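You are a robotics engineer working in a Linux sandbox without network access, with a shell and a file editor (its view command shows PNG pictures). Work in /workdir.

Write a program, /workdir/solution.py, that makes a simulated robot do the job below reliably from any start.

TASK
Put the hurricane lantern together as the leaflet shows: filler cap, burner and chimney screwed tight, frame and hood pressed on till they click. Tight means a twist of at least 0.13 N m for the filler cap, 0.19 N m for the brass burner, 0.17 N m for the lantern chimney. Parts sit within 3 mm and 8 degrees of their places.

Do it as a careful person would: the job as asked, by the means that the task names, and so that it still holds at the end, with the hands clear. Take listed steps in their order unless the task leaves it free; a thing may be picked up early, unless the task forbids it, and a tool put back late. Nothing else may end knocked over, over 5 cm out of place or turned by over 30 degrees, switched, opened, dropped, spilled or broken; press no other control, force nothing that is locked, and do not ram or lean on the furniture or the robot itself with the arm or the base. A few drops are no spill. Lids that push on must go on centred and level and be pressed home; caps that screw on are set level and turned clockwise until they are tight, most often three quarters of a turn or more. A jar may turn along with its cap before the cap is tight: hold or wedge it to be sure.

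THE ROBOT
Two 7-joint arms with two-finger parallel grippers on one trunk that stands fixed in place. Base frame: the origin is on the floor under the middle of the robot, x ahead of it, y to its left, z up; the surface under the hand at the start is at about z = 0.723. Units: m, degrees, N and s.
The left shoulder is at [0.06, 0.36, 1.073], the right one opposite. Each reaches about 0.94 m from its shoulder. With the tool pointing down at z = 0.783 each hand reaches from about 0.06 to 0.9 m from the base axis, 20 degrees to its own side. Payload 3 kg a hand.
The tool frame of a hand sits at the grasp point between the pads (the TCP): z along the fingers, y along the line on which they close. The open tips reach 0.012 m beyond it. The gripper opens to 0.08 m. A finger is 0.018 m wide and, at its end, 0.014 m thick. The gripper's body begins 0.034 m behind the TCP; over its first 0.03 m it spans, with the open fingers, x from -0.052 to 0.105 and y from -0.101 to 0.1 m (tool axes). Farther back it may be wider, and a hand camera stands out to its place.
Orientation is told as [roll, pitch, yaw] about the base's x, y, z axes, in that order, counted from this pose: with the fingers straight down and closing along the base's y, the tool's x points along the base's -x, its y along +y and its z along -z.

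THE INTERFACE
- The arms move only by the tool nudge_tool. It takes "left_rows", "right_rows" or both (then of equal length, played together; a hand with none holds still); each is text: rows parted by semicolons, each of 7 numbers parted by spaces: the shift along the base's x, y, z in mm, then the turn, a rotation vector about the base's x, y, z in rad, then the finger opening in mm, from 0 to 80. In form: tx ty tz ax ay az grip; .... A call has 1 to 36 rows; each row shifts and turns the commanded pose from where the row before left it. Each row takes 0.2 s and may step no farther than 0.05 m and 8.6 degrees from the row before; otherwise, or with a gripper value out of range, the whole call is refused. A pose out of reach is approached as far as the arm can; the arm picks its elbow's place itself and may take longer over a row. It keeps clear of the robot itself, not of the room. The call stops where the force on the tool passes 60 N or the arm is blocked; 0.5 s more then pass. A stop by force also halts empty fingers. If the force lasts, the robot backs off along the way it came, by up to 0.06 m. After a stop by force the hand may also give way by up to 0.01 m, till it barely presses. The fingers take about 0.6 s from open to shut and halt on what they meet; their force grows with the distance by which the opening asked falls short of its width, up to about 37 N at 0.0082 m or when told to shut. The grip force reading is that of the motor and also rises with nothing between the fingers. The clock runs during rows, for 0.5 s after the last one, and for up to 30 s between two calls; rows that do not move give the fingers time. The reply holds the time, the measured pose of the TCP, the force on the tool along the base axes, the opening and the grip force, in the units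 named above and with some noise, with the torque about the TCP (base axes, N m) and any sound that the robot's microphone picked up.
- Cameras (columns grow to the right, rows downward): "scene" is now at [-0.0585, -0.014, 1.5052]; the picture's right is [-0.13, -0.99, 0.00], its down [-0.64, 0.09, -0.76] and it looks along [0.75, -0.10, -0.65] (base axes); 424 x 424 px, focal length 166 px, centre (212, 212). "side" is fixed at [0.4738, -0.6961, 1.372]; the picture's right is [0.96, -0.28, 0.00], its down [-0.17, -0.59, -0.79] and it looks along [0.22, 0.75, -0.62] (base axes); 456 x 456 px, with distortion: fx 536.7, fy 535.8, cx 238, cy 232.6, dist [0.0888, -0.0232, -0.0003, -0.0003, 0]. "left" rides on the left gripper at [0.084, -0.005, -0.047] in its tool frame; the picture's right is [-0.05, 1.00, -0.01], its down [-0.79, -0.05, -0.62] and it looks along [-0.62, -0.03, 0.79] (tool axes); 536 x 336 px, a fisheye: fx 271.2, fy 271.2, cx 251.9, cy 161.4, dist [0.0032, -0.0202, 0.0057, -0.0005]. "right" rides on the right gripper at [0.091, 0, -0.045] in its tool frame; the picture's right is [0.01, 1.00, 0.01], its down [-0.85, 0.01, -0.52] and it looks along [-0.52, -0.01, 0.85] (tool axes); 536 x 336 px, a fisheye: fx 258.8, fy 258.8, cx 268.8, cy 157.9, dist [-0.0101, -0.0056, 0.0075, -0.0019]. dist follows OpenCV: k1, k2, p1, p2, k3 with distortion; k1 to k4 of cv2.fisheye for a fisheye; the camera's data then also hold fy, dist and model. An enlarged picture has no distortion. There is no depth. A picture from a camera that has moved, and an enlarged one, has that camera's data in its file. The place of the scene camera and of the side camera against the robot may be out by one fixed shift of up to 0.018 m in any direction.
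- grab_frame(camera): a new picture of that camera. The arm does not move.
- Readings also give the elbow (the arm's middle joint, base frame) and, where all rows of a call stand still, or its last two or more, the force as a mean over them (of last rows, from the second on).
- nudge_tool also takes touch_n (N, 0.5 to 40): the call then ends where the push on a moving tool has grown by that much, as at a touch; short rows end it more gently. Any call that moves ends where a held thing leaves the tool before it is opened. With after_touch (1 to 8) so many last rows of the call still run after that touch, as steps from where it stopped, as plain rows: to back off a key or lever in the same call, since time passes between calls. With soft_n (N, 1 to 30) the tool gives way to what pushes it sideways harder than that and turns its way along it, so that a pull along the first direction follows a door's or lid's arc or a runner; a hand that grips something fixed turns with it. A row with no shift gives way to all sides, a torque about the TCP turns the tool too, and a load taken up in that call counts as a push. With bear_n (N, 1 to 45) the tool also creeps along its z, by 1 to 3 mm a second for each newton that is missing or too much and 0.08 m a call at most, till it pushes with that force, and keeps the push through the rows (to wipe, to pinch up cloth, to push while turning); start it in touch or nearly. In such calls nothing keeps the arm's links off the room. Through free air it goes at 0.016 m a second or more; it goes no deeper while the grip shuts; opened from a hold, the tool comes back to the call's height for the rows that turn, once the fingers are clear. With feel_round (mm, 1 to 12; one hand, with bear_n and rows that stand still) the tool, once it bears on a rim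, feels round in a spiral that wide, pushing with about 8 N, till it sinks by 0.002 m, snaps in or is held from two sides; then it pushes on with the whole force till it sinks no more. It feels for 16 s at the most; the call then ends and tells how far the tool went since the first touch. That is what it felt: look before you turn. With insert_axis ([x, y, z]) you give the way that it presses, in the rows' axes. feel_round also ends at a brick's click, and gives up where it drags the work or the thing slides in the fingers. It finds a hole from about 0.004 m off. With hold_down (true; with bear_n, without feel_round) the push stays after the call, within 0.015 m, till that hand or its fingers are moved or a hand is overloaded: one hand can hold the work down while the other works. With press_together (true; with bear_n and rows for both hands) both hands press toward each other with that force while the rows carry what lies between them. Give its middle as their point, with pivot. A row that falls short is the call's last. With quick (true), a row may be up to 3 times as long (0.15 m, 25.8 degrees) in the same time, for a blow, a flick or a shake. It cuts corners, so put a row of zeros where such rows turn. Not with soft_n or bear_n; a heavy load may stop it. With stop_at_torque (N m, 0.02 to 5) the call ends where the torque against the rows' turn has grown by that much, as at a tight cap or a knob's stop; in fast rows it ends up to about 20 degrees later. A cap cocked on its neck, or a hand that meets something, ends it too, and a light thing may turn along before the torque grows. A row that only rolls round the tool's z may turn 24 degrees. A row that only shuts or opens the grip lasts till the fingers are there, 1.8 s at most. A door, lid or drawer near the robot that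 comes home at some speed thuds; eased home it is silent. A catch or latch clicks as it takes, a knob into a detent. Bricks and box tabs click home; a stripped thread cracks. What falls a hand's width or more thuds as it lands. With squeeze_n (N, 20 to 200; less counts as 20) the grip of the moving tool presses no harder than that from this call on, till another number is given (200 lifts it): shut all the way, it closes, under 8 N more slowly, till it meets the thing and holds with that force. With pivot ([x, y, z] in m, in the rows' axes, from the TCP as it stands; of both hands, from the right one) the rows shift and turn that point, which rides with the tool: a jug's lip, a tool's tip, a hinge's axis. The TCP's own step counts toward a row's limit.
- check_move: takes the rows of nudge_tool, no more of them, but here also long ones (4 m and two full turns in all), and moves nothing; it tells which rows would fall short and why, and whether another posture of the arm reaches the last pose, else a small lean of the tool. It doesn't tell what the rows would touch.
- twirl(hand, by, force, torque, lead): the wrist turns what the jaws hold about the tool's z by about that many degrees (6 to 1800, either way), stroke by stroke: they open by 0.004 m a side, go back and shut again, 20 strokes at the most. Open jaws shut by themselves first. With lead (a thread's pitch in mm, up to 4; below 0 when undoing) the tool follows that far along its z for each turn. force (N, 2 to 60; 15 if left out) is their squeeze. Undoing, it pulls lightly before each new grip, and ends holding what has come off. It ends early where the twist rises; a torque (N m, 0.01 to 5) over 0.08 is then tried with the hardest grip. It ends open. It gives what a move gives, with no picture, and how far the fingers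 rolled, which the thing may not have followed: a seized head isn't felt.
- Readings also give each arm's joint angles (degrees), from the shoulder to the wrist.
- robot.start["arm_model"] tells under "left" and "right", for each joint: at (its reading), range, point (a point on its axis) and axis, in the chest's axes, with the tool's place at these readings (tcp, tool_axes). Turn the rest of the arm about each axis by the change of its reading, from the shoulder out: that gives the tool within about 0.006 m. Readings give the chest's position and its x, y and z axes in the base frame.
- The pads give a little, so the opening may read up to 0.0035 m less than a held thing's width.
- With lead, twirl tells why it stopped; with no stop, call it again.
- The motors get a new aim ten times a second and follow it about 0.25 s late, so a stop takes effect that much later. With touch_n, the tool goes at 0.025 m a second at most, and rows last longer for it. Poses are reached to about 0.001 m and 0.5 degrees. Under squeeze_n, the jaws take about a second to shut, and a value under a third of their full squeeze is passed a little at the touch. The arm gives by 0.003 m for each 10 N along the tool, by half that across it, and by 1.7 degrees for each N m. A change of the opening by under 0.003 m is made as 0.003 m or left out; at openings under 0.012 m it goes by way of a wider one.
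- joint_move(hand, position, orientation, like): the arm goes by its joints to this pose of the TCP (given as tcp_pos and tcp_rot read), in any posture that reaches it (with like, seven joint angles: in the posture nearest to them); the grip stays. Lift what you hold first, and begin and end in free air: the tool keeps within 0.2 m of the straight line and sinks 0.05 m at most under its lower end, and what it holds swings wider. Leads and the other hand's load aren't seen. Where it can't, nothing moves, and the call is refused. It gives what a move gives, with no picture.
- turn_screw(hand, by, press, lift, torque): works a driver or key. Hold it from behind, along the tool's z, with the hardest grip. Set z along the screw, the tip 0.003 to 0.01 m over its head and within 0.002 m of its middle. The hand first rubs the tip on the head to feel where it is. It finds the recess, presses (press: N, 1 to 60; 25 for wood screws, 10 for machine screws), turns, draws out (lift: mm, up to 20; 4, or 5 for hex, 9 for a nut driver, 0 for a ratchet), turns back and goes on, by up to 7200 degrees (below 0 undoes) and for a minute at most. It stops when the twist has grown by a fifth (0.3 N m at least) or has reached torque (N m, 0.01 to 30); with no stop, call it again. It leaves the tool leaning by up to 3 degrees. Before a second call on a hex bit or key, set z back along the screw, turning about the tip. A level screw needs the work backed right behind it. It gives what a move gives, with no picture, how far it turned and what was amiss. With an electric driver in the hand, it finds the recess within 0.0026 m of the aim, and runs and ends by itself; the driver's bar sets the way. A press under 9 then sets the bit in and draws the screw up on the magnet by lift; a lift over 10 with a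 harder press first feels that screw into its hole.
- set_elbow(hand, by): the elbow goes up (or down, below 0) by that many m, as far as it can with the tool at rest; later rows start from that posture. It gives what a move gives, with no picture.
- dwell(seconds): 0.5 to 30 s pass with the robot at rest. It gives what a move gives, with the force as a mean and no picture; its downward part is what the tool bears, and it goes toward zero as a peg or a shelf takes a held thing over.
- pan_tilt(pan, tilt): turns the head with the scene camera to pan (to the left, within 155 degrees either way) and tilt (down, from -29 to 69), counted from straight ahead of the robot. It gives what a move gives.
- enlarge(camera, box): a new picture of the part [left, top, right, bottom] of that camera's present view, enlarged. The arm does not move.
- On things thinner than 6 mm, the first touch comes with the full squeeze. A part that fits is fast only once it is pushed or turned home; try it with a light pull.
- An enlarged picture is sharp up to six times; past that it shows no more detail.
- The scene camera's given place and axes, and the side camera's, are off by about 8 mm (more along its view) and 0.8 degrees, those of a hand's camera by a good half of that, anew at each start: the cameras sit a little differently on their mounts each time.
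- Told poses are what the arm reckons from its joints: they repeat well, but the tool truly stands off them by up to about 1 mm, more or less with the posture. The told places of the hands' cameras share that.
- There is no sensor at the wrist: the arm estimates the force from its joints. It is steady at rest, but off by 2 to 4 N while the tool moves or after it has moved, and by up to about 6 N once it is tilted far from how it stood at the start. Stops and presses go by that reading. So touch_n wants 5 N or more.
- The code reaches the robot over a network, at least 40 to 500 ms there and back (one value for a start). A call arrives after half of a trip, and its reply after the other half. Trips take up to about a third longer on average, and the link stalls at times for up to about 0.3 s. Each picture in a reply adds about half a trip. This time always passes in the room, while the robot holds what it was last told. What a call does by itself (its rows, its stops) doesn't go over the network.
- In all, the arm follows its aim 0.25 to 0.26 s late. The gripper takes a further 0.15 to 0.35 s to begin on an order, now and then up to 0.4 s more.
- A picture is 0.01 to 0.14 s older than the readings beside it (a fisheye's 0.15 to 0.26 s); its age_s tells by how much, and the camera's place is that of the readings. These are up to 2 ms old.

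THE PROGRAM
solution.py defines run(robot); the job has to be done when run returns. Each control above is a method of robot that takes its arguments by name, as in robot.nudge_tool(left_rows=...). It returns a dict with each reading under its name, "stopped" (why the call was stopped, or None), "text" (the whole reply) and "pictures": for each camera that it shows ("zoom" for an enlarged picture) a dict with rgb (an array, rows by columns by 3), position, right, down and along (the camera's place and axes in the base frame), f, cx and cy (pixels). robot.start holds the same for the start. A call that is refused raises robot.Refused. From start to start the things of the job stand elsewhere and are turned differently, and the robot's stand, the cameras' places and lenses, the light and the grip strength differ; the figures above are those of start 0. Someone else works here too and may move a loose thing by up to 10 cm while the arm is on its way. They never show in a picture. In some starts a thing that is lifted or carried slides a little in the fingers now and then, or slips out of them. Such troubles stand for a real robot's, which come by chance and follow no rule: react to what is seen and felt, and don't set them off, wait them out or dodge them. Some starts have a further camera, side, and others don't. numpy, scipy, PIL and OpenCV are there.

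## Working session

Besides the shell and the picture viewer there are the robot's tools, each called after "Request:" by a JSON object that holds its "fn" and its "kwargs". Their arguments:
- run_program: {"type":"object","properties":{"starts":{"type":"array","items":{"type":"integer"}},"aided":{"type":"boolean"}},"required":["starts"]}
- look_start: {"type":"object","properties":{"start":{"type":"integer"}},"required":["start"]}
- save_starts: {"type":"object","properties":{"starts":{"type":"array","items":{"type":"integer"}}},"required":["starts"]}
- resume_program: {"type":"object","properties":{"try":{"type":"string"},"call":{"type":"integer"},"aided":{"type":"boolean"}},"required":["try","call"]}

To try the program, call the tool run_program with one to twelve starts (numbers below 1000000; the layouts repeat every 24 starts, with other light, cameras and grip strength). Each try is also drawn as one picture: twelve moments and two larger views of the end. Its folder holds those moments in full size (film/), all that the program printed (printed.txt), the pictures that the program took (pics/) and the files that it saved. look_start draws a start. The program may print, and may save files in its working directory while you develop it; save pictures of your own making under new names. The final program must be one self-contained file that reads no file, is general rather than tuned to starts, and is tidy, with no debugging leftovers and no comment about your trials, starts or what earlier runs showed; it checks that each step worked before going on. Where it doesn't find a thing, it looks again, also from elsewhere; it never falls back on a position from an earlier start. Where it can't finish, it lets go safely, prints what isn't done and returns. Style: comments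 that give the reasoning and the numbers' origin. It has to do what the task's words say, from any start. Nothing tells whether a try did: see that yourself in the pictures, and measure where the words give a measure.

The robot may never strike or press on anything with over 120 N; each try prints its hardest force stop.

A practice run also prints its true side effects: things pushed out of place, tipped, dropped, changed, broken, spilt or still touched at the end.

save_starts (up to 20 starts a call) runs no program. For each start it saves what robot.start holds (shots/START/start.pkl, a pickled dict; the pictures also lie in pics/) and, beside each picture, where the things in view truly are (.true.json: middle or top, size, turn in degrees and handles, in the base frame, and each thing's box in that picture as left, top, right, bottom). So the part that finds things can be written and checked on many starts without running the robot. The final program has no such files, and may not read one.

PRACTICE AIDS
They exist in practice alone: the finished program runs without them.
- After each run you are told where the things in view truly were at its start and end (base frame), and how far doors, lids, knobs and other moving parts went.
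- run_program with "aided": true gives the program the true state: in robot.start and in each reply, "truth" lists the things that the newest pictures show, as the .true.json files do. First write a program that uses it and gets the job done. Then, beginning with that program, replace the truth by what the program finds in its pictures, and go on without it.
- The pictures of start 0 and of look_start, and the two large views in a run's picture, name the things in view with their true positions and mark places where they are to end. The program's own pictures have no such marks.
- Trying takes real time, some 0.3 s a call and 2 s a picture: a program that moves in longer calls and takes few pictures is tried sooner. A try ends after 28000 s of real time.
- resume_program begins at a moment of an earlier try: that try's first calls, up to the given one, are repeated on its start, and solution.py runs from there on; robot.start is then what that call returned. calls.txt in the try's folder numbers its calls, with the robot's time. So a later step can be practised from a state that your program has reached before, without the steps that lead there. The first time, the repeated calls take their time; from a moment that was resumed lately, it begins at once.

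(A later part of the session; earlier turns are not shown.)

```bash
cd /workdir && cat src/f_bench.py
```

```text
# --------------------------------------------------------------------------------------
# The bench: what stands where, and how a hand gets about over it.
# --------------------------------------------------------------------------------------

TABLE_Z = 723.0  # as the task tells it, good to 10 mm; the tank's foot then tells it better
# Where the cameras go to look the table over (x, y, height over it), and where to if that was not enough.
SURVEYS = [[(560, 390, 397), (560, 180, 397), (560, -230, 397), (560, -30, 397)],
           [(610, 500, 380), (590, 290, 380), (560, 80, 380), (610, -340, 380), (590, -130, 380)]]
ANY_TURN = range(0, 360, 6)
ODD_TILTS = (20, 45, 70, 110, 135, 160)  # of a part that leans on something


class Relief:
    """The height of everything on the table, in cells of 2 mm: tight, and with room to spare."""
    XS, YS = np.arange(200, 1150, 2), np.arange(-800, 900, 2)

    def __init__(self, board, things, clear=None):
        cells = grid(self.XS, self.YS, [0]).reshape(len(self.XS), -1, 3)
        along, across, _ = np.moveaxis(board.pose.local(cells), -1, 0)
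        half = board.shape.cloud.max(0)
        behind, beside = along - half[0], abs(across) - half[1]
        ground = board.pose.p[2] - BOARD_THICKNESS * ((abs(along) > half[0]) | (beside > 0))
        tops = np.zeros(ground.shape, np.float32)
        for thing in things:
            np.maximum.at(tops, self.cell(thing.cloud), thing.cloud[:, 2])
        # What stands round the board is not charted. Whatever is beside it is taken for 65 mm
        # high, and behind it the leaflet for leaning back; but none of it stands where a part does.
        uncharted = np.maximum(65 * (beside > 20), np.clip(2.2 * (behind - 25), 0, 260))
        prop = 0
        if clear is not None:
            beyond = (cells - clear.pose(2 * clear.shape.middle))[..., :2] @ unit(clear.pose.axis[:2])
            prop = uncharted * clear.propped * (beyond > -1)
            uncharted = uncharted * (np.linalg.norm((cells - clear.middle)[..., :2], axis=-1) > clear.shape.radius + 20)
        disc = cv2.getStructuringElement(cv2.MORPH_ELLIPSE, (13, 13))
        self.tight = np.maximum(ground + prop, cv2.dilate(tops, np.ones((3, 3))))
        self.roomy = np.maximum(ground + uncharted, cv2.dilate(tops, disc) + 6)

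    def cell(self, points):
        return tuple(np.clip((points[..., k] - axis[0] + 1) // 2, 0, len(axis) - 1).astype(np.int16)
                     for k, axis in enumerate((self.XS, self.YS)))

    def depths(self, points):
        """How deep points lie under the tight relief, and under the roomy one."""
        cell = self.cell(points)
        return self.tight[cell] - points[..., 2], self.roomy[cell] - points[..., 2]

    def costs(self, arm, poses, opening):
        """How bad each tool pose is: about 1 for being a little cramped, endless out of reach."""
        joints, slack = arm.solve(poses)
        costs = np.full(len(poses), np.inf)
        good = np.flatnonzero(slack > 4)
        if len(good):
            tight, roomy = self.depths(arm.bulk([poses[k] for k in good], joints[good], hand_points(opening)))
            costs[good] = (25 * np.clip(tight.max(1), 0, 30) + np.clip(roomy, 0, 8).sum(1) / 100
                           + 3 * ramp(slack[good], 25, 4) ** 2)
        return costs


class Bench:
    def __init__(self, robot):
        self.link = Link(robot)
        self.arms = [Arm(self.link, "left"), Arm(self.link, "right")]
        self.arm = self.arms[0]  # the one at work; the other is parked
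        self.lantern = make_parts(1.0)[0]  # the tank, and all that has been put on it
        self.loose = []  # the parts that are still to go on
        self.board = self.stands = None
        self.load = self.hold = None  # the part in the hand, and its pose in the tool's axes
        self.measured_by = None  # the arm that measured the lantern's pose last

    # ---- getting about

    def standing(self, but=None):
        things = [self.lantern, self.stands, *self.loose]
        return [thing for thing in things if thing and thing.pose and thing not in (but, self.load)]

    def relief(self, but=None):
        board = self.board or Thing(make_board(2.0)[0], Pose([650, 0, TABLE_Z + 15]))
        return Relief(board, self.standing(but), but)

    def travel(self, goal, arm=None):
        """Up as far as need be, across and down. The tool turns as it would if the joints went
        straight from one posture to the other, which keeps the wrist off its stops."""
        arm = arm or self.arm
        start = arm.pose
        first, last = arm.solve([start, goal])[0]
        count = 2 + int(max(start.gap(goal)[0] / 25, np.degrees(abs(last - first)[4:].max()) / 7))
        shares = np.linspace(0, 1, count)
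        joints = first + shares[:, None] * (last - first)
        path = [Pose(start.toward(goal, share).p, R) for share, R in zip(shares, arm.chain(joints)[1])]
        points = np.vstack([hand_points(opening) for opening in np.linspace(arm.width, arm.opening, 3)])
        if self.load:
            points = np.vstack([points, self.hold(self.load.shape.cloud)])
        depths = self.relief().depths(arm.bulk(path, arm.solve(path)[0], points))[1].max(1)
        heights = np.array([pose.p[2] for pose in path])
        needs = heights + depths + 10
        if self.load:  # kept low for as long as can be, it comes to less harm if it falls
            rises = np.maximum.accumulate(np.r_[heights[0], needs, heights[-1], heights[-1]])[3:] - heights
        else:
            rises = np.maximum(needs[needs > heights].max(initial=0) - heights, 0)
        path = [pose.moved(rise * Z) for pose, rise in zip(path, rises)]
        # Coming down at 60 mm a second, the hand stops short of 120 N on something unforeseen.
        path += [goal.moved(rise * Z) for rise in (36, 24, 12) if rise < rises[-1]]
        arm.move(*path, goal, step=26 if self.load else 40)
        arm.aim = arm.aim.toward(arm.pose, 0.25)  # in free air, errors of this reckoning fade

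    def park(self, arm):
        """Beside the table, out of the other arm's way."""
        pose = Pose([450, 420 * arm.side, TABLE_Z + 290], tool_axes(0))
        if arm.pose.gap(pose)[0] > 20:
            self.travel(pose, arm)

    def use(self, arm):
        for other in self.arms:
            if other is not arm:
                self.park(other)
        self.arm = arm
        arm.raise_elbow()

    def nearer_arm(self, point):
        return min(self.arms, key=lambda arm: arm.distance(point))

    # ---- close looks

    def look_from(self, thing, turn, distance=190, margin=12):
        """A picture of a thing from one side (turn) of the arm's bearing: as steep and as near as
        the arm's reach and the things in the way allow."""
        arm, middle, radius = self.arm, thing.middle, thing.shape.extent + margin
        poses, wishes = [], []
        for more, lean, aside in itertools.product((0, 40, 90, 150), (0, 10, 20, 30, 40), (0, -15, 15, 40)):
            R = tool_axes(arm.bearing(middle) + turn + aside * np.sign(turn), lean)
            ray = R @ about(Y, -28) @ Z  # midway between the picture's upper edge and the fingertips
            poses.append(Pose(middle - (max(distance, 2.5 * radius) + more) * ray - R @ arm.camera_seat.p, R))
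            wishes.append(more / 50 + abs(lean - 5) / 15 + abs(aside) / 15)
        sights = np.linspace(middle, [pose(arm.camera_seat.p) for pose in poses], 60)
        blocked = (self.relief(thing).depths(sights)[0] > 0).any(0)
        costs = self.relief().costs(arm, poses, arm.opening) + wishes + 6 * blocked
        if not np.isfinite(costs.min()):
            raise Trouble("it is too far away to look at")
        self.travel(poses[costs.argmin()])
        return arm.look(middle, radius)

    def look_round(self, thing, margin=12):
        self.arm.opening = 80
        return [self.look_from(thing, turn, margin=margin) for turn in (-25, 25)]

    def locate(self, part):
        """Measures a loose part from two sides. If it may have tumbled, how it lies is settled afresh."""
        tumbled = part.handled or part.fallen
        views = [view.past(*self.standing(part)) for view in self.look_round(part, 30 if tumbled else 12)]
        guesses = [part.pose]
        if tumbled:
            steps = np.arange(-25, 26, 2)
            floor = grid(steps, steps, (-1.5, 1.5)) + [*part.middle[:2], part.cloud[:, 2].min()]
            guesses += search(part.shape, views, floor, orientations(part.shape, {*part.rests, *ODD_TILTS}), slack=2)
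            guesses += [part.flipped(guess) for guess in guesses]
        found = max((fit(part.shape, views, guess, blurs=WIDE) for guess in guesses), key=lambda found: found.evidence)
        if part.name == "guard" and found.pose.axis @ (Z - 0.3 * X) < 0:  # its ends are alike: the handier is its top
            found.pose = part.flipped(found.pose)
        upright = found.pose.tilt < 3
        if upright:
            found = fit(part.shape, views, Pose(found.pose.p, swing(found.pose.axis, Z) @ found.pose.R), tilt=FIXED)
        if found.support < 0.6 * part.clarity:
            part.mistaken.append(part.pose)
            raise Trouble("it is not where it was seen")
        part.pose = found.pose
        if part.shape.is_round:  # with its x axis level, one of its grasps is level too
            part.pose.R = np.eye(3) if upright else about(Z, heading(found.pose.axis) + 90) @ about(X, found.pose.tilt)

    def measure_lantern(self, newest=None):
        """Measures the lantern from two sides, with the part that has just been put on it in view."""
        lantern = self.lantern
        added = [Thing(newest.shape, lantern.pose @ newest.seat)] if newest else []
        whole = Thing(lantern.shape.joined(newest.shape, newest.seat), lantern.pose) if newest else lantern
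        views = self.look_round(whole)
        self.follow_lantern([view.past(*added) for view in views], ANY_TURN)
        self.measured_by = self.arm
        return views

    def follow_lantern(self, views, turns=(), **options):
        found = self.fit_lantern(views, turns, **options)
        if found.support < 0.25:
            raise Trouble("the lantern is not where it was seen")
        self.lantern.pose = found.pose

    def fit_lantern(self, views, turns, **options):
        """If it may have turned by one of these angles: first its axis, then which way round it stands."""
        shape, guess = self.lantern.shape, self.lantern.pose
        if turns:
            axis = fit(shape.core(), views, guess, blurs=(6, 4, 2.5, 1.5), tilt=FIXED, **options).pose
            guess = likeliest(shape, views, [axis @ Pose(R=about(Z, turn)) for turn in turns], blur=2)
        return fit(shape, views, guess, blurs=WIDE, tilt=FIXED, **options)

    def calibrate(self, arm, first):
        """Finds how a hand's camera truly sits, from its own fingers and from the tank, far and near.
        The first hand also measures the tank's size, which is returned."""
        self.use(arm)
        views, fingers = [], []
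        for turn, distance, arm.opening in ((0, 330, 10), (-35, 190, 40), (35, 190, 80)):
            views.append(self.look_from(self.lantern, turn, distance))
            view = arm.look(arm.pose(-8 * Z), arm.width / 2 + 34, at_fingers=True)
            fingers.append((view, finger_outline(arm.width), arm.pose))
        steps = np.arange(-13, 14)
        shifts = grid(steps, steps, 1.3 * steps)
        hits, tried = sum(view.tally_edges(shape, pose.p - shifts @ view.told.R.T, pose.R, 0.6)
                          for view, shape, pose in fingers)
        arm.mount.error = np.r_[shifts[np.argmax(hits / (tried + 60))], 0, 0, 0]
        freedom = {"scale_spread": 0.03} if first else {"shift": 0.3}
        guess = self.fit_lantern(views, ANY_TURN, **freedom).pose if first else self.lantern.pose
        found = fit(self.lantern.shape, views, guess, blurs=(2, 1.2, 1.2, 0.7, 0.7, 0.4, 0.25, 0.25), tilt=FIXED,
                    mount=arm.mount, anchors=fingers, **freedom)
        if found.support < 0.4:
            raise Trouble("what looked like the tank is something else")
        self.lantern.pose, self.measured_by = found.pose, arm
        return found.scale

    # ---- looking the table over

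    def scan(self, viewpoints):
        """Four enlarged pictures from each viewpoint, with the fingers leaned back out of the way."""
        views, R = [], tool_axes(0, -8)
        for x, y, height in viewpoints:
            eye = np.array([x, y, TABLE_Z + height])
            self.use(self.nearer_arm(eye))
            self.arm.opening = 80
            self.travel(Pose(eye - R @ self.arm.camera_seat.p, R))
            views += [self.arm.look(spot, 140) for spot in grid((x + 70, x + 265), (y - 110, y + 110), [TABLE_Z])]
        for arm in self.arms:
            arm.mount.tint = np.median([chroma(view.rgb[::8, ::8]) for view in views if view.mount is arm.mount], (0, 1, 2))
        return views

    def floor(self, step, lift=0.0, behind=False):
        """Points all over the table, either short of the leaflet or behind the board."""
        if not self.board:
            return grid(np.arange(495, 990, step), np.arange(-540, 720, step), [TABLE_Z + BOARD_THICKNESS])
        points = grid(np.arange(480, 1010, step), np.arange(-540, 720, step),
                      [self.board.pose.p[2] - BOARD_THICKNESS / 2 + lift])
        return points[(self.board.pose.local(points)[:, 0] > self.board.shape.cloud[:, 0].max() + 30) == behind]

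    def find_lantern(self, views):
        core = self.lantern.shape.core()
        poses = search(core, views, self.floor(4), [np.eye(3)], slack=4 if self.board else 7, count=1)
        if not poses:
            raise Trouble("the tank is nowhere to be seen")
        self.lantern.pose = poses[0]

    def set_up(self, viewpoints):
        """Finds the tank, checks both cameras on it, and then finds the board and the parts."""
        views = self.scan(viewpoints)
        self.lantern = make_parts(1.0)[0]
        self.find_lantern(views)
        near, far = sorted(self.arms, key=lambda arm: arm.distance(self.lantern.middle))
        scale, pose = self.calibrate(near, first=True), self.lantern.pose
        self.lantern, *self.loose = make_parts(scale)
        self.lantern.pose = pose
        self.calibrate(far, first=False)
        for view in views:
            view.clue_maps.clear()

        rim, stands = make_board(scale)
        floor = pose.p + grid(np.arange(-130, 100, 5), np.arange(-200, 200, 5), [0])
        poses = search(rim, views, floor, [about(Z, turn) for turn in np.arange(-15, 16, 1.5)], slack=4, count=1)
        found = fit(rim, views, poses[0], blurs=(3, 2, 1), shift=(10, 10, FIXED), tilt=FIXED) if poses else None
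        if not found or found.support < 0.3:
            raise Trouble("the felt board is nowhere to be seen")
        self.board, self.stands = Thing(rim, found.pose), Thing(stands, found.pose)
        self.find_parts(views)

    def survey(self, viewpoints):
        """Looks the table over again, after something has been moved or dropped."""
        views = self.scan(viewpoints)
        self.find_lantern(views)
        self.follow_lantern(showing(views, self.lantern.middle), ANY_TURN)
        self.measured_by = None
        self.find_parts([view.past(self.lantern) for view in views])

    def find_parts(self, views):
        """The big, plainly seen parts come first, so that their knobs are not taken for small parts.
        A merit is about 0.9 for the true part and under 0.5 for a chance likeness."""
        for view in views:
            view.erase(self.lantern)
            view.erase(Thing(Shape(self.stands.shape.bodies[:3]), self.stands.pose))  # the empty ones
        for part in sorted(self.loose, key=lambda part: (part.name == "globe", -part.shape.extent)):
            pose, merit = None, 0.35
            for likelihood, pictures, guesses in self.guesses(part, views):
                for guess in guesses:
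                    found = fit(part.shape, showing(pictures, guess(part.shape.middle)), guess,
                                blurs=(3, 2, 1.2, 0.7, 0.5), shift=(10, 10, 2))
                    doubts = sum(found.pose.gap(wrong)[0] < 10 for wrong in part.mistaken)
                    doubts += angle_between(found.pose.axis, guess.axis) / 20
                    worth = likelihood * found.support / part.clarity * 0.7 ** doubts
                    if worth > merit:
                        pose, merit = found.pose, worth
                if merit > 0.55:
                    break
            part.pose = pose
            for view in views if pose else ():
                view.erase(part)

    def guesses(self, part, views):
        """Poses to try, the likelier ones first, with the pictures to try them in. The frame mostly lies on its
        side and the plate on its stand. Else a part stands, unless it has fallen or leans on something. Behind
        the board, it may well be one of the leaflet's drawings. Out of the hand, it may have fallen on the lantern."""
        if part.pose:
            yield 1.0, views, [part.pose]
        usual = (part.rests, 0) if part.name == "frame" else ((0,), 14 * (part.name == "plate"))
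        step = 4 if part.name == "frame" else 2.5
        for likelihood, tilts, lift, behind in dict.fromkeys([
                (1.0, *usual, False), (1.0, (0,), 0, False), (0.8, usual[0], 0, True),
                (1.0, part.rests, 0, False), (0.85, ODD_TILTS, 0, False)]):
            turns = orientations(part.shape, tilts)
            yield likelihood, views, search(part.shape, views, self.floor(step, lift, behind), turns, step)
        if part.handled:
            self.use(self.nearer_arm(self.lantern.middle))
            views = [view.past(self.lantern) for view in self.look_round(self.lantern, part.shape.extent)]
            for view in views:
                view.erase(self.lantern, faces=False)
            steps = np.arange(-75, 76, step)
            turns = orientations(part.shape, {0, *part.rests, *ODD_TILTS})
            yield 1.0, views, search(part.shape, views, self.lantern.pose.p + grid(steps, steps, [0]), turns, step,
                                     relief=Relief(self.board, [self.lantern]))


def showing(views, point):
    return [view for view in views if view.shows(point[None])[0]]
```

```bash
cd /workdir && cat src/g_handling.py src/h_job.py
```

```text
# --------------------------------------------------------------------------------------
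# Handling: choosing a grasp, picking a part up and lowering it into its seat.
# --------------------------------------------------------------------------------------

TOUCH = 6  # N, just over what the force reading wanders by on the move
# Where to try again if a part stops on a rim. The seats leave 0.5 to 1.4 mm of play.
HOPS = [0 * X] + [radius * about(Z, turn) @ X for radius, turns in (
    (0.9, (0, 180, 60, 240, 120, 300)), (1.7, (0, 180, 35, 215, 145, 325, 90, 270))) for turn in turns]


# An arm, its grip, the tool's pose in the part's axes, and where the part goes: to its seat, or aside.
Plan = collections.namedtuple("Plan", "cost arm grip grasp goal aside")
BLOCKED = 100  # the cost of a hand that would stand 4 mm deep in something


def cheapest(plans):
    return min(plans, key=lambda plan: plan.cost)


def gaps(spots, points):
    """How far each spot is from the nearest of the points, seen from above; more than 120 mm makes no odds."""
    return np.minimum(cKDTree(points[:, :2]).query(spots[:, :2], distance_upper_bound=120)[0], 120)


def awkwardness(arm, tools):
    """Other things being equal, the fingers point down and the camera is on the robot's side."""
    return [angle_between(tool.axis, -Z) / 60 + (wrap(heading(tool.R[:, 1]) - 90 - arm.bearing(tool.p)) / 130) ** 2
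            for tool in tools]


class Fitter(Bench):
    def __init__(self, robot):
        super().__init__(robot)
        self.spot = None  # where the lantern is to be built
        self.origin = self.grip = None  # where the part in the hand was taken from, and how
        self.stray = 0 * X  # how far off the lantern's axis the next part's mate has come to rest

    # ---- planning

    def grasp_costs(self, arm, part, grip, pose):
        """The tool poses of a grip on a part that stands so, and their costs by azimuth and lean."""
        tools = [pose @ grip.grasp(*way) for way in itertools.product(part.azimuths, grip.leans)]
        costs = self.relief(part).costs(arm, tools, grip.opening) + awkwardness(arm, tools)
        return tools, costs.reshape(len(part.azimuths), -1)

    def plan(self, part, goal, arms):
        """The arm and the grasp that suit both where a part is and where it is to go, and the goal
        turned about its axis as suits them. Only for the tank does that turn matter."""
        turns, plans = wrap(part.azimuths - part.azimuths[:, None]), []
        for arm, (rank, grip) in itertools.product(arms, enumerate(part.grips)):
            taking, leaving = (self.grasp_costs(arm, part, grip, pose)[1]
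                               for pose in (part.pose, goal.moved(grip.short * Z)))
            costs = taking[:, None] + leaving + abs(turns[..., None]) / 25 * (part is self.lantern)
            take, leave, lean = np.unravel_index(costs.argmin(), costs.shape)
            plans.append(Plan(costs.min() + 8 * rank + 0.3 * (arm is not self.arm), arm, grip,
                              grip.grasp(part.azimuths[take], grip.leans[lean]),
                              goal @ Pose(R=about(Z, turns[take, leave])), aside=False))
        return cheapest(plans)

    def plans_aside(self, part, arm, grip):
        """Ways to set a part down on free felt near the robot, for a better grasp. The hand leans one way to
        take it and the other way to leave it, so that it then drops to the most upright rest that it can."""
        spots = self.felt(part.shape.extent + 20)
        spot = spots[np.argmin(np.maximum(arm.distance(spots) - 620, 0) / 2 - gaps(spots, self.clutter(part)))]
        relief, hand = self.relief(part), hand_points(grip.opening)
        for lean, taking in zip(grip.leans, self.grasp_costs(arm, part, grip, part.pose)[1].T):
            grasp, ends = grip.grasp(part.azimuths[taking.argmin()], lean), []
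            for end_lean in range(-85, 65, 5) if taking.min() < BLOCKED else ():
                R = tool_axes(0, end_lean) @ grasp.R.T
                goal = Pose(spot + part.shape.rest(R), R)
                fall = max(0, spot[2] + 3 - (goal @ grasp)(hand)[:, 2].min())  # if the hand meets the felt first
                rest = part.rest_near(goal.tilt + 14)  # with a margin, since the parts' balance is a guess
                ends.append((rest / 4 + abs(goal.tilt - rest) / 6 + (fall / 8) ** 2, goal.moved(fall * Z)))
            for wish, goal in sorted(ends, key=lambda end: end[0])[:4]:
                goals = [goal.turned(about(Z, yaw), spot) for yaw in range(0, 360, 20)]
                tools = [goal @ grasp for goal in goals]
                costs = relief.costs(arm, tools, grip.opening) + awkwardness(arm, tools) + taking.min() + wish
                yield Plan(costs.min(), arm, grip, grasp, goals[costs.argmin()], aside=True)

    def next_plan(self, part, arms):
        """Straight to its seat, unless a part has fallen or cannot go there in any grasp that it now allows."""
        # Held by one side, a part is let go with a finger close to what it goes over: no fault of the grasp.
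        direct = self.plan(part, self.seat(part, part.entry if part.off_axis else part.lowered), arms)
        if direct.cost < BLOCKED / 2 and not part.fallen:
            return direct
        ways = itertools.product(arms, filter(None, [*part.grips, part.body_grip]))
        return cheapest([direct._replace(cost=max(direct.cost, BLOCKED / 2)),
                         *(plan for way in ways for plan in self.plans_aside(part, *way))])

    def seat(self, part, height):
        """Over the part's seat, with its foot at this height over the tank's."""
        return self.lantern.pose @ Pose([*part.seat.p[:2], height])

    def felt(self, margin):
        half = self.board.shape.cloud.max(0) - margin
        return self.board.pose(grid(np.arange(-half[0], half[0], 6), np.arange(-half[1], half[1], 6), [0]))

    def clutter(self, but):
        return np.vstack([thing.cloud for thing in self.standing(but)])

    def choose_spot(self):
        """Where to build: on the felt, near enough for one hand to work on it from straight above and for
        the other to reach it, and where the growing lantern bars the way to no part."""
        radius = self.lantern.shape.radius
        spots = self.felt(radius + 6)
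        # With the fingers straight down, a hand reaches 790 mm from its shoulder.
        near, far = np.sort([arm.distance(spots) for arm in self.arms], 0)
        costs = (np.maximum(near - 720, 0) / 25) ** 2 + (np.maximum(far - 760, 0) / 60) ** 2
        costs += 30 * ramp(gaps(spots, self.clutter(self.lantern)) - radius, 30, 0) ** 4
        top = self.lantern.shape.height
        for part in self.loose:
            options = []
            for arm, grip in itertools.product(self.arms, part.grips) if part.pose else ():
                tools, own = self.grasp_costs(arm, part, grip, part.pose)
                best = own.argsort(None)[:25]
                tools = [tools[k] for k in best]
                bulks = arm.bulk(tools, arm.solve(tools)[0], hand_points(grip.opening))
                for cost, bulk in zip(own.flat[best], bulks):
                    if cost < 10:
                        room = gaps(spots, bulk[bulk[:, 2] < spots[0, 2] + top + 8]) - radius
                        options.append(cost + 10 * ramp(room, 20, -20) ** 2)
            costs += np.min(options, 0) if options else 0
            top = max(top, part.seat.p[2] + part.shape.height)
        spot = spots[costs.argmin()]
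        # The filler neck faces the robot, and the frame will stand across the way that the hands come.
        return Pose(spot, about(Z, np.mean([arm.bearing(spot) for arm in self.arms]) - 90))

    # ---- picking up

    def pick(self, part, plan):
        if not plan.cost < BLOCKED:
            raise Trouble("no hand can get at it")
        arm, self.grip, grasp = plan.arm, plan.grip, plan.grasp
        arm.opening = self.grip.opening
        tool = part.pose @ grasp
        self.travel(tool.moved((part.cloud[:, 2].max() + TIP + 10 - tool.p[2]) * Z))
        # A last look: someone may have moved the part, and the arm's error differs with its posture.
        view = arm.look(part.middle, part.shape.extent + 12).past(*self.standing(part))
        found = fit(part.shape, [view], part.pose, shift=0.6, tilt=0.3)
        if found.support < (0.3 if part.propped else 0.5) * part.clarity or found.pose.gap(part.pose)[0] > 3:
            raise Trouble("it has been moved")
        part.pose, tool = found.pose, found.pose @ grasp
        arm.move(tool.moved((arm.aim.p[2] - tool.p[2]) * Z))
        tool = tool.moved(-self.grip.feel * Z)
        if arm.move(tool, step=4, touch_n=TOUCH):
            if arm.pose.p[2] > tool.p[2] + 7:
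                raise Trouble("the fingers met something on the way down to it")
            arm.shift(0.4 * Z)
        elif self.grip.feel:  # off its stand, the plate would show the finger its hole's edge
            arm.shift(1.2 * Z)
        arm.move(jaws=0, squeeze_n=part.squeeze)
        self.load, self.hold, self.origin = part, arm.pose.inverse() @ part.pose, part.pose
        self.hold.p[1] = grasp.inverse().p[1]  # the fingers centre it
        part.handled = True
        self.check_grip()
        arm.shift((8 if part is self.lantern else 20) * Z)
        self.check_hold()

    def check_grip(self):
        """The pads give, so the opening may read up to 3.5 mm under the part's width."""
        if not max(1, self.grip.width - 3.5) < self.arm.width < self.grip.width + 3:
            raise Trouble("it is not in the fingers as it should be")

    def check_hold(self):
        """Measures how the part sits in the fingers: much as it was taken, unless it has slid."""
        self.check_grip()
        arm, shape = self.arm, self.load.shape
        guess = arm.pose @ self.hold
        views = [arm.look(guess(shape.middle), shape.extent + 12)]
        firm = fit(shape, views, guess, shift=0.5, tilt=1.5)
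        slid = fit(shape, views, guess, blurs=(6, *WIDE), shift=4, tilt=10)
        self.hold = arm.pose.inverse() @ (slid if slid.support > 1.15 * firm.support else firm).pose

    @property
    def carried(self):
        return Thing(self.load.shape, self.arm.pose @ self.hold)

    # ---- putting down

    def release(self, way=25 * Z):
        self.load.pose = self.carried.pose
        self.arm.ease(jaws=max(self.grip.opening, self.arm.width + 8))
        self.load = None
        self.arm.shift(way, step=8)

    def set_down(self, pose):
        """The fingers then back out along their own line, in case the part has toppled against them."""
        self.travel(pose.moved(8 * Z) @ self.hold.inverse())
        self.arm.shift(-11 * Z, step=2, touch_n=TOUCH + 2)
        self.release(5 * Z - 30 * self.arm.pose.axis)

    def insert(self, part, R):
        """Lowers the part in the hand, turned so, till it is in its seat or can fall there."""
        arm, lowered = self.arm, part.lowered + self.grip.short

        def tool(height):
            return Pose(self.seat(part, height)(self.stray), R) @ self.hold.inverse()

        def lower(hop):
            self.check_hold()
            view = arm.look(self.seat(part, part.seat.p[2]).p, 80).past(self.carried)
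            if len(Match(view, self.lantern.shape, self.lantern.pose, 1.0, 0).points) > 40:  # a level hand sees past it
                self.follow_lantern([view], shift=0.7)
            arm.move(tool(part.entry + 3).moved(hop))
            way = part.entry + 3 - lowered + (0 if part.off_axis else 2.5)
            arm.shift(-way * Z, step=2, touch_n=TOUCH)
            return self.carried.pose.p[2] - self.seat(part, lowered).p[2]

        self.travel(tool(part.entry + 12))
        tried = []
        for hop in HOPS:
            tried.append(lower(hop))
            if tried[-1] < min(2.2, (part.entry - part.lowered) / 2):
                break
            arm.move(tool(part.entry + 4).moved(hop))
        else:
            if not (part.twist or part.off_axis):  # these may yet drop in as they are turned or let go
                raise Trouble("it does not go in")
            lower(HOPS[np.argmax(np.array(tried) < min(tried) + 1)])
        self.release()

    def move_tank(self):
        """Brings the tank to the spot to build on. From far off, a hand can only draw it nearer, and
        needs a second go to turn it."""
        self.spot = self.spot or self.choose_spot()
        tank, spot = self.lantern, self.spot
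        for _ in range(4):
            distance, angle = tank.pose.gap(spot)
            if distance < 12 and angle < 18:
                return
            self.take_over(self.plan(tank, spot, self.arms).arm)
            plan = self.plan(tank, spot, [self.arm])
            self.pick(tank, plan)
            self.set_down(plan.goal)
            tank.pose = plan.goal
            self.measure_lantern()
        raise Trouble("it does not stay where it is put")

    def take_over(self, arm, newest=None):
        """Each arm errs in its own way, so it measures the lantern for itself."""
        self.use(arm)
        if self.measured_by is not arm:
            self.measure_lantern(newest)

    def put_on(self, part):
        if not part.pose:
            raise Trouble("it is nowhere to be seen")
        for _ in range(5):  # from upside down, it takes two or three goes to right a part
            plan = self.next_plan(part, self.arms)
            self.take_over(plan.arm if plan.cost < BLOCKED else self.nearer_arm(part.middle))
            self.locate(part)
            plan = self.next_plan(part, [self.arm])
            self.pick(part, plan)
            if not plan.aside:
                return self.insert(part, plan.goal.R)
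            self.set_down(plan.goal)
            part.pose = part.settled(self.board.pose.p[2])
        raise Trouble("it does not stay as it is put")

    def let_go(self):
        """Puts back what is still in the hand, and draws the hand up."""
        arm = self.arm
        if self.load:
            arm.shift(10 * Z)
            if arm.width > 1:
                self.set_down(self.origin)
        self.load = None
        arm.ease(jaws=arm.width + 8)
        arm.shift(30 * Z)
# --------------------------------------------------------------------------------------
# The job: each part in the leaflet's order is put on, made fast and checked.
# --------------------------------------------------------------------------------------

STROKE = 106  # degrees that the fingers can turn round the burner without meeting the filler cap
PITCH = 2.0
ATTEMPTS = 6


class Job(Fitter):
    def upright_tool(self, part, height, turn=0.0):
        """Fingertips at this height on the part's axis, closing along the line of the sockets."""
        yaw, bearing = heading(self.lantern.pose.R[:, 1]), self.arm.bearing(self.lantern.pose.p)
        return Pose(self.seat(part, height + TIP).p, tool_axes(bearing + wrap(2 * (yaw - bearing)) / 2 + turn))

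    def screw(self, part):
        """Turns the part clockwise, stroke by stroke, till it bears more than the twist asked for.
        The hand bears down meanwhile, so that the felt holds the tank. That slips at 0.015 to 0.02 N m
        for each newton, which also spares the thread; but from 23 N on the pads may slide down."""
        self.take_over(self.nearer_arm(self.lantern.middle), part)
        arm, push, margin, gave = self.arm, 19, 0.11, False
        lowest = self.upright_tool(part, part.seat.p[2] + 2.5).p[2]
        for stroke in range(50):  # the longest thread takes 13 full ones
            foot = max(part.seat.p[2], part.lowered - stroke * PITCH * STROKE / 360)
            start = self.upright_tool(part, foot + part.turn_grip.height, STROKE / 2)
            arm.opening = part.turn_grip.width + 10
            if gave or not stroke:
                self.travel(start.moved(25 * Z))
            arm.move(start @ Pose(R=about(Z, arm.rolled(start))), start, turn=22, jaws=0, squeeze_n=200)
            if abs(arm.width + 0.7 - part.turn_grip.width) > 2.8:
                raise Trouble("it is not on its neck")
            unloaded, untwisted, borne = arm.force, arm.twist, 0
            while borne < 3:  # in a short, slow roll the torque reading seldom wanders by over 0.1 N m
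                arm.press(push, unloaded)
                if not arm.roll(8, 1.6, stop_at_torque=part.twist + margin):
                    break
                borne += 1
            tight, grown = borne == 3, max(arm.twist - untwisted, 0)
            if not (borne or gave or grown > 0.1):  # in a whole stroke it wanders more, so this stop proves nothing
                arm.roll(STROKE - arm.rolled(start), 9, stop_at_torque=0.21 - grown / 2)
            rubbed = arm.pose.p[2] < lowest  # fingertips that have slid onto the lantern feign a tight thread
            arm.ease(jaws=part.turn_grip.width + 10)
            swung = self.follow_swing(Thing(part.shape, self.seat(part, foot))) > 3
            gave = rubbed or swung
            if tight or gave:
                arm.shift(25 * Z, step=8)
            if tight and not rubbed:
                return
            if rubbed:
                push = max(push - 4, 11)
            elif swung:
                push, margin = min(push + 3, 34), max(margin - 0.02, 0.04)
            if gave:
                self.measure_lantern(part)
        raise Trouble("it does not get tight")

    def follow_swing(self, turned):
        """Finds how far the lantern has gone round, clockwise, with a part that was turned on it."""
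        view = self.arm.look(self.lantern.middle, 90).past(turned)
        before = self.lantern.pose
        swung = [before.turned(about(Z, -turn), turned.pose.p) for turn in range(-9, STROKE + 9, 3)]
        self.lantern.pose = likeliest(self.lantern.shape, [view], swung)
        self.follow_lantern([view], shift=(3, 3, FIXED))
        return wrap(heading(before.R[:, 0]) - heading(self.lantern.pose.R[:, 0]))

    def press_home(self, part):
        """Presses on the part's top with the fingertips, ever harder, till it has clicked."""
        self.take_over(self.nearer_arm(self.lantern.middle), part)
        arm = self.arm
        arm.opening = 20 if part.name == "frame" else 0  # on both sides of the collar, or on the knob
        start = self.upright_tool(part, part.lowered + part.shape.height + 5)
        self.travel(start.moved(10 * Z))
        arm.move(start)
        unloaded = arm.force
        if not arm.shift(-15 * Z, step=2, touch_n=TOUCH):
            raise Trouble("it is not on its seat")
        for push in range(12, 53, 8):  # a push fit takes 42 N at the most
            if not self.link.clicks:
                arm.press(push, unloaded, rounds=2)
        arm.move(arm.pose, start.moved(15 * Z))
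        if not self.link.clicks:
            raise Trouble("it does not click")

    def coax(self, part):
        """The plate and the guard fall the last of their way, out of the fingers' reach, and may catch
        on one side. That side is pushed: the plate's down, the guard's inward, off the plate's rim."""
        self.take_over(self.nearer_arm(self.lantern.middle), part)
        arm, inward = self.arm, unit(part.pose.axis * [1, 1, 0])
        edge = part.pose(2 * part.shape.middle) - part.shape.radius * swing(Z, part.pose.axis) @ inward
        if part.name == "guard":  # it drops in after 3 mm, and would meet the globe after 8
            first, last = edge - 13 * inward - 6 * Z, edge - 3.8 * inward - 6 * Z
        else:
            first, last = edge + 3 * inward + 5 * Z, np.r_[(edge + 3 * inward)[:2], self.seat(part, 0).p[2]]
            last[2] += part.seat.p[2] + part.shape.height
        tools = [Pose(first - TIP * R[:, 2], R) for turn in (0, 180) for lean in (0, 8)
                 for R in [tool_axes(heading(inward) + turn, lean)]]
        arm.opening = 0
        self.travel(tools[np.argmin(self.relief(part).costs(arm, tools, 0) + awkwardness(arm, tools))])
        arm.shift(last - first, step=1, touch_n=TOUCH)
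        arm.shift(first - last, step=2)

    def inspect(self, part, leeway=2.0):
        """Looks for the part on the lantern, from two sides. Tells whether it is "home" (or no more than
        leeway over it), "askew" or "missing"."""
        views = [view.past(self.lantern) for view in self.measure_lantern(part)]
        home = self.lantern.pose @ part.seat
        found = max((fit(part.shape, views, home.moved(high * Z), tilt=3) for high in (0, 5, 12)),
                    key=lambda found: found.support)
        if found.support < 0.55 * part.clarity:
            return "missing"
        part.pose = found.pose
        *aside, high = found.pose(2 * part.shape.middle) - home(2 * part.shape.middle)  # its top shows best
        return "home" if high < leeway and np.hypot(*aside) < 2.7 and found.pose.tilt < 5 else "askew"

    def add(self, part):
        """Puts a part on, unless an earlier attempt has done so, makes it fast and checks that it is home."""
        to_go = part.lowered - part.seat.p[2] if part.twist or part.clicks else 0
        state = self.inspect(part, 2.0 + to_go) if part.handled else "missing"
        if state == "missing" or (state == "askew" and not part.off_axis):
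            self.link.clicks = 0
            self.put_on(part)
        if part.twist:
            self.screw(part)
        if part.clicks and not self.link.clicks:
            self.press_home(part)
        state = self.inspect(part)
        for _ in range(4):
            if state == "askew" and part.off_axis:
                self.coax(part)
                state = self.inspect(part)
        if state != "home":
            raise Trouble(f"it is {state}")
        self.adopt(part)

    def adopt(self, part):
        """From now on the part counts as part of the lantern."""
        lantern = self.lantern
        lantern.shape = lantern.shape.joined(part.shape, part.seat, firmly=part.twist or part.clicks)
        self.loose.remove(part)
        self.stray = lantern.pose.local(part.middle) * [1, 1, 0] * (part.name in ("cone", "plate", "globe"))
        if part.name == "cap":  # it leaves no room for a finger on its side of the neck
            lantern.azimuths = lantern.azimuths[abs(wrap(2 * lantern.azimuths)) > 60]
        if part.name == "burner":  # it covers the neck, so the tank is now carried by its tube
            lantern.grips = [Grip(1.0, part.seat.p[2] + part.grips[0].height, part.grips[0].width)]

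    def persist(self, name, step):
        """Tries a step till it works. After a mishap: let go, and look the table over afresh."""
        for attempt in range(ATTEMPTS):
            try:
                if attempt:
                    self.let_go()
                if not self.board:
                    self.set_up(SURVEYS[attempt % 2])
                elif attempt:
                    self.survey(SURVEYS[(attempt - 1) % 2])
                return step()
            except Trouble as trouble:
                print(f"{name}: {trouble}")
        raise Trouble(name)

    def assemble(self):
        self.persist("tank", self.move_tank)
        for part in list(self.loose):
            self.persist(part.name, lambda: self.add(part))
            if part.name in ("cap", "burner"):  # the tank may have swung round with these
                self.persist("tank", self.move_tank)


def run(robot):
    job = Job(robot)
    try:
        job.assemble()
        print("The lantern is together.")
    except Trouble:
        print("Not put on:", ", ".join(part.name for part in job.loose) or "any part")
    for _ in range(3):
        try:
            job.let_go()
            return job.park(job.arm)
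        except Trouble as trouble:
            print(f"drawing the hands back: {trouble}")
```

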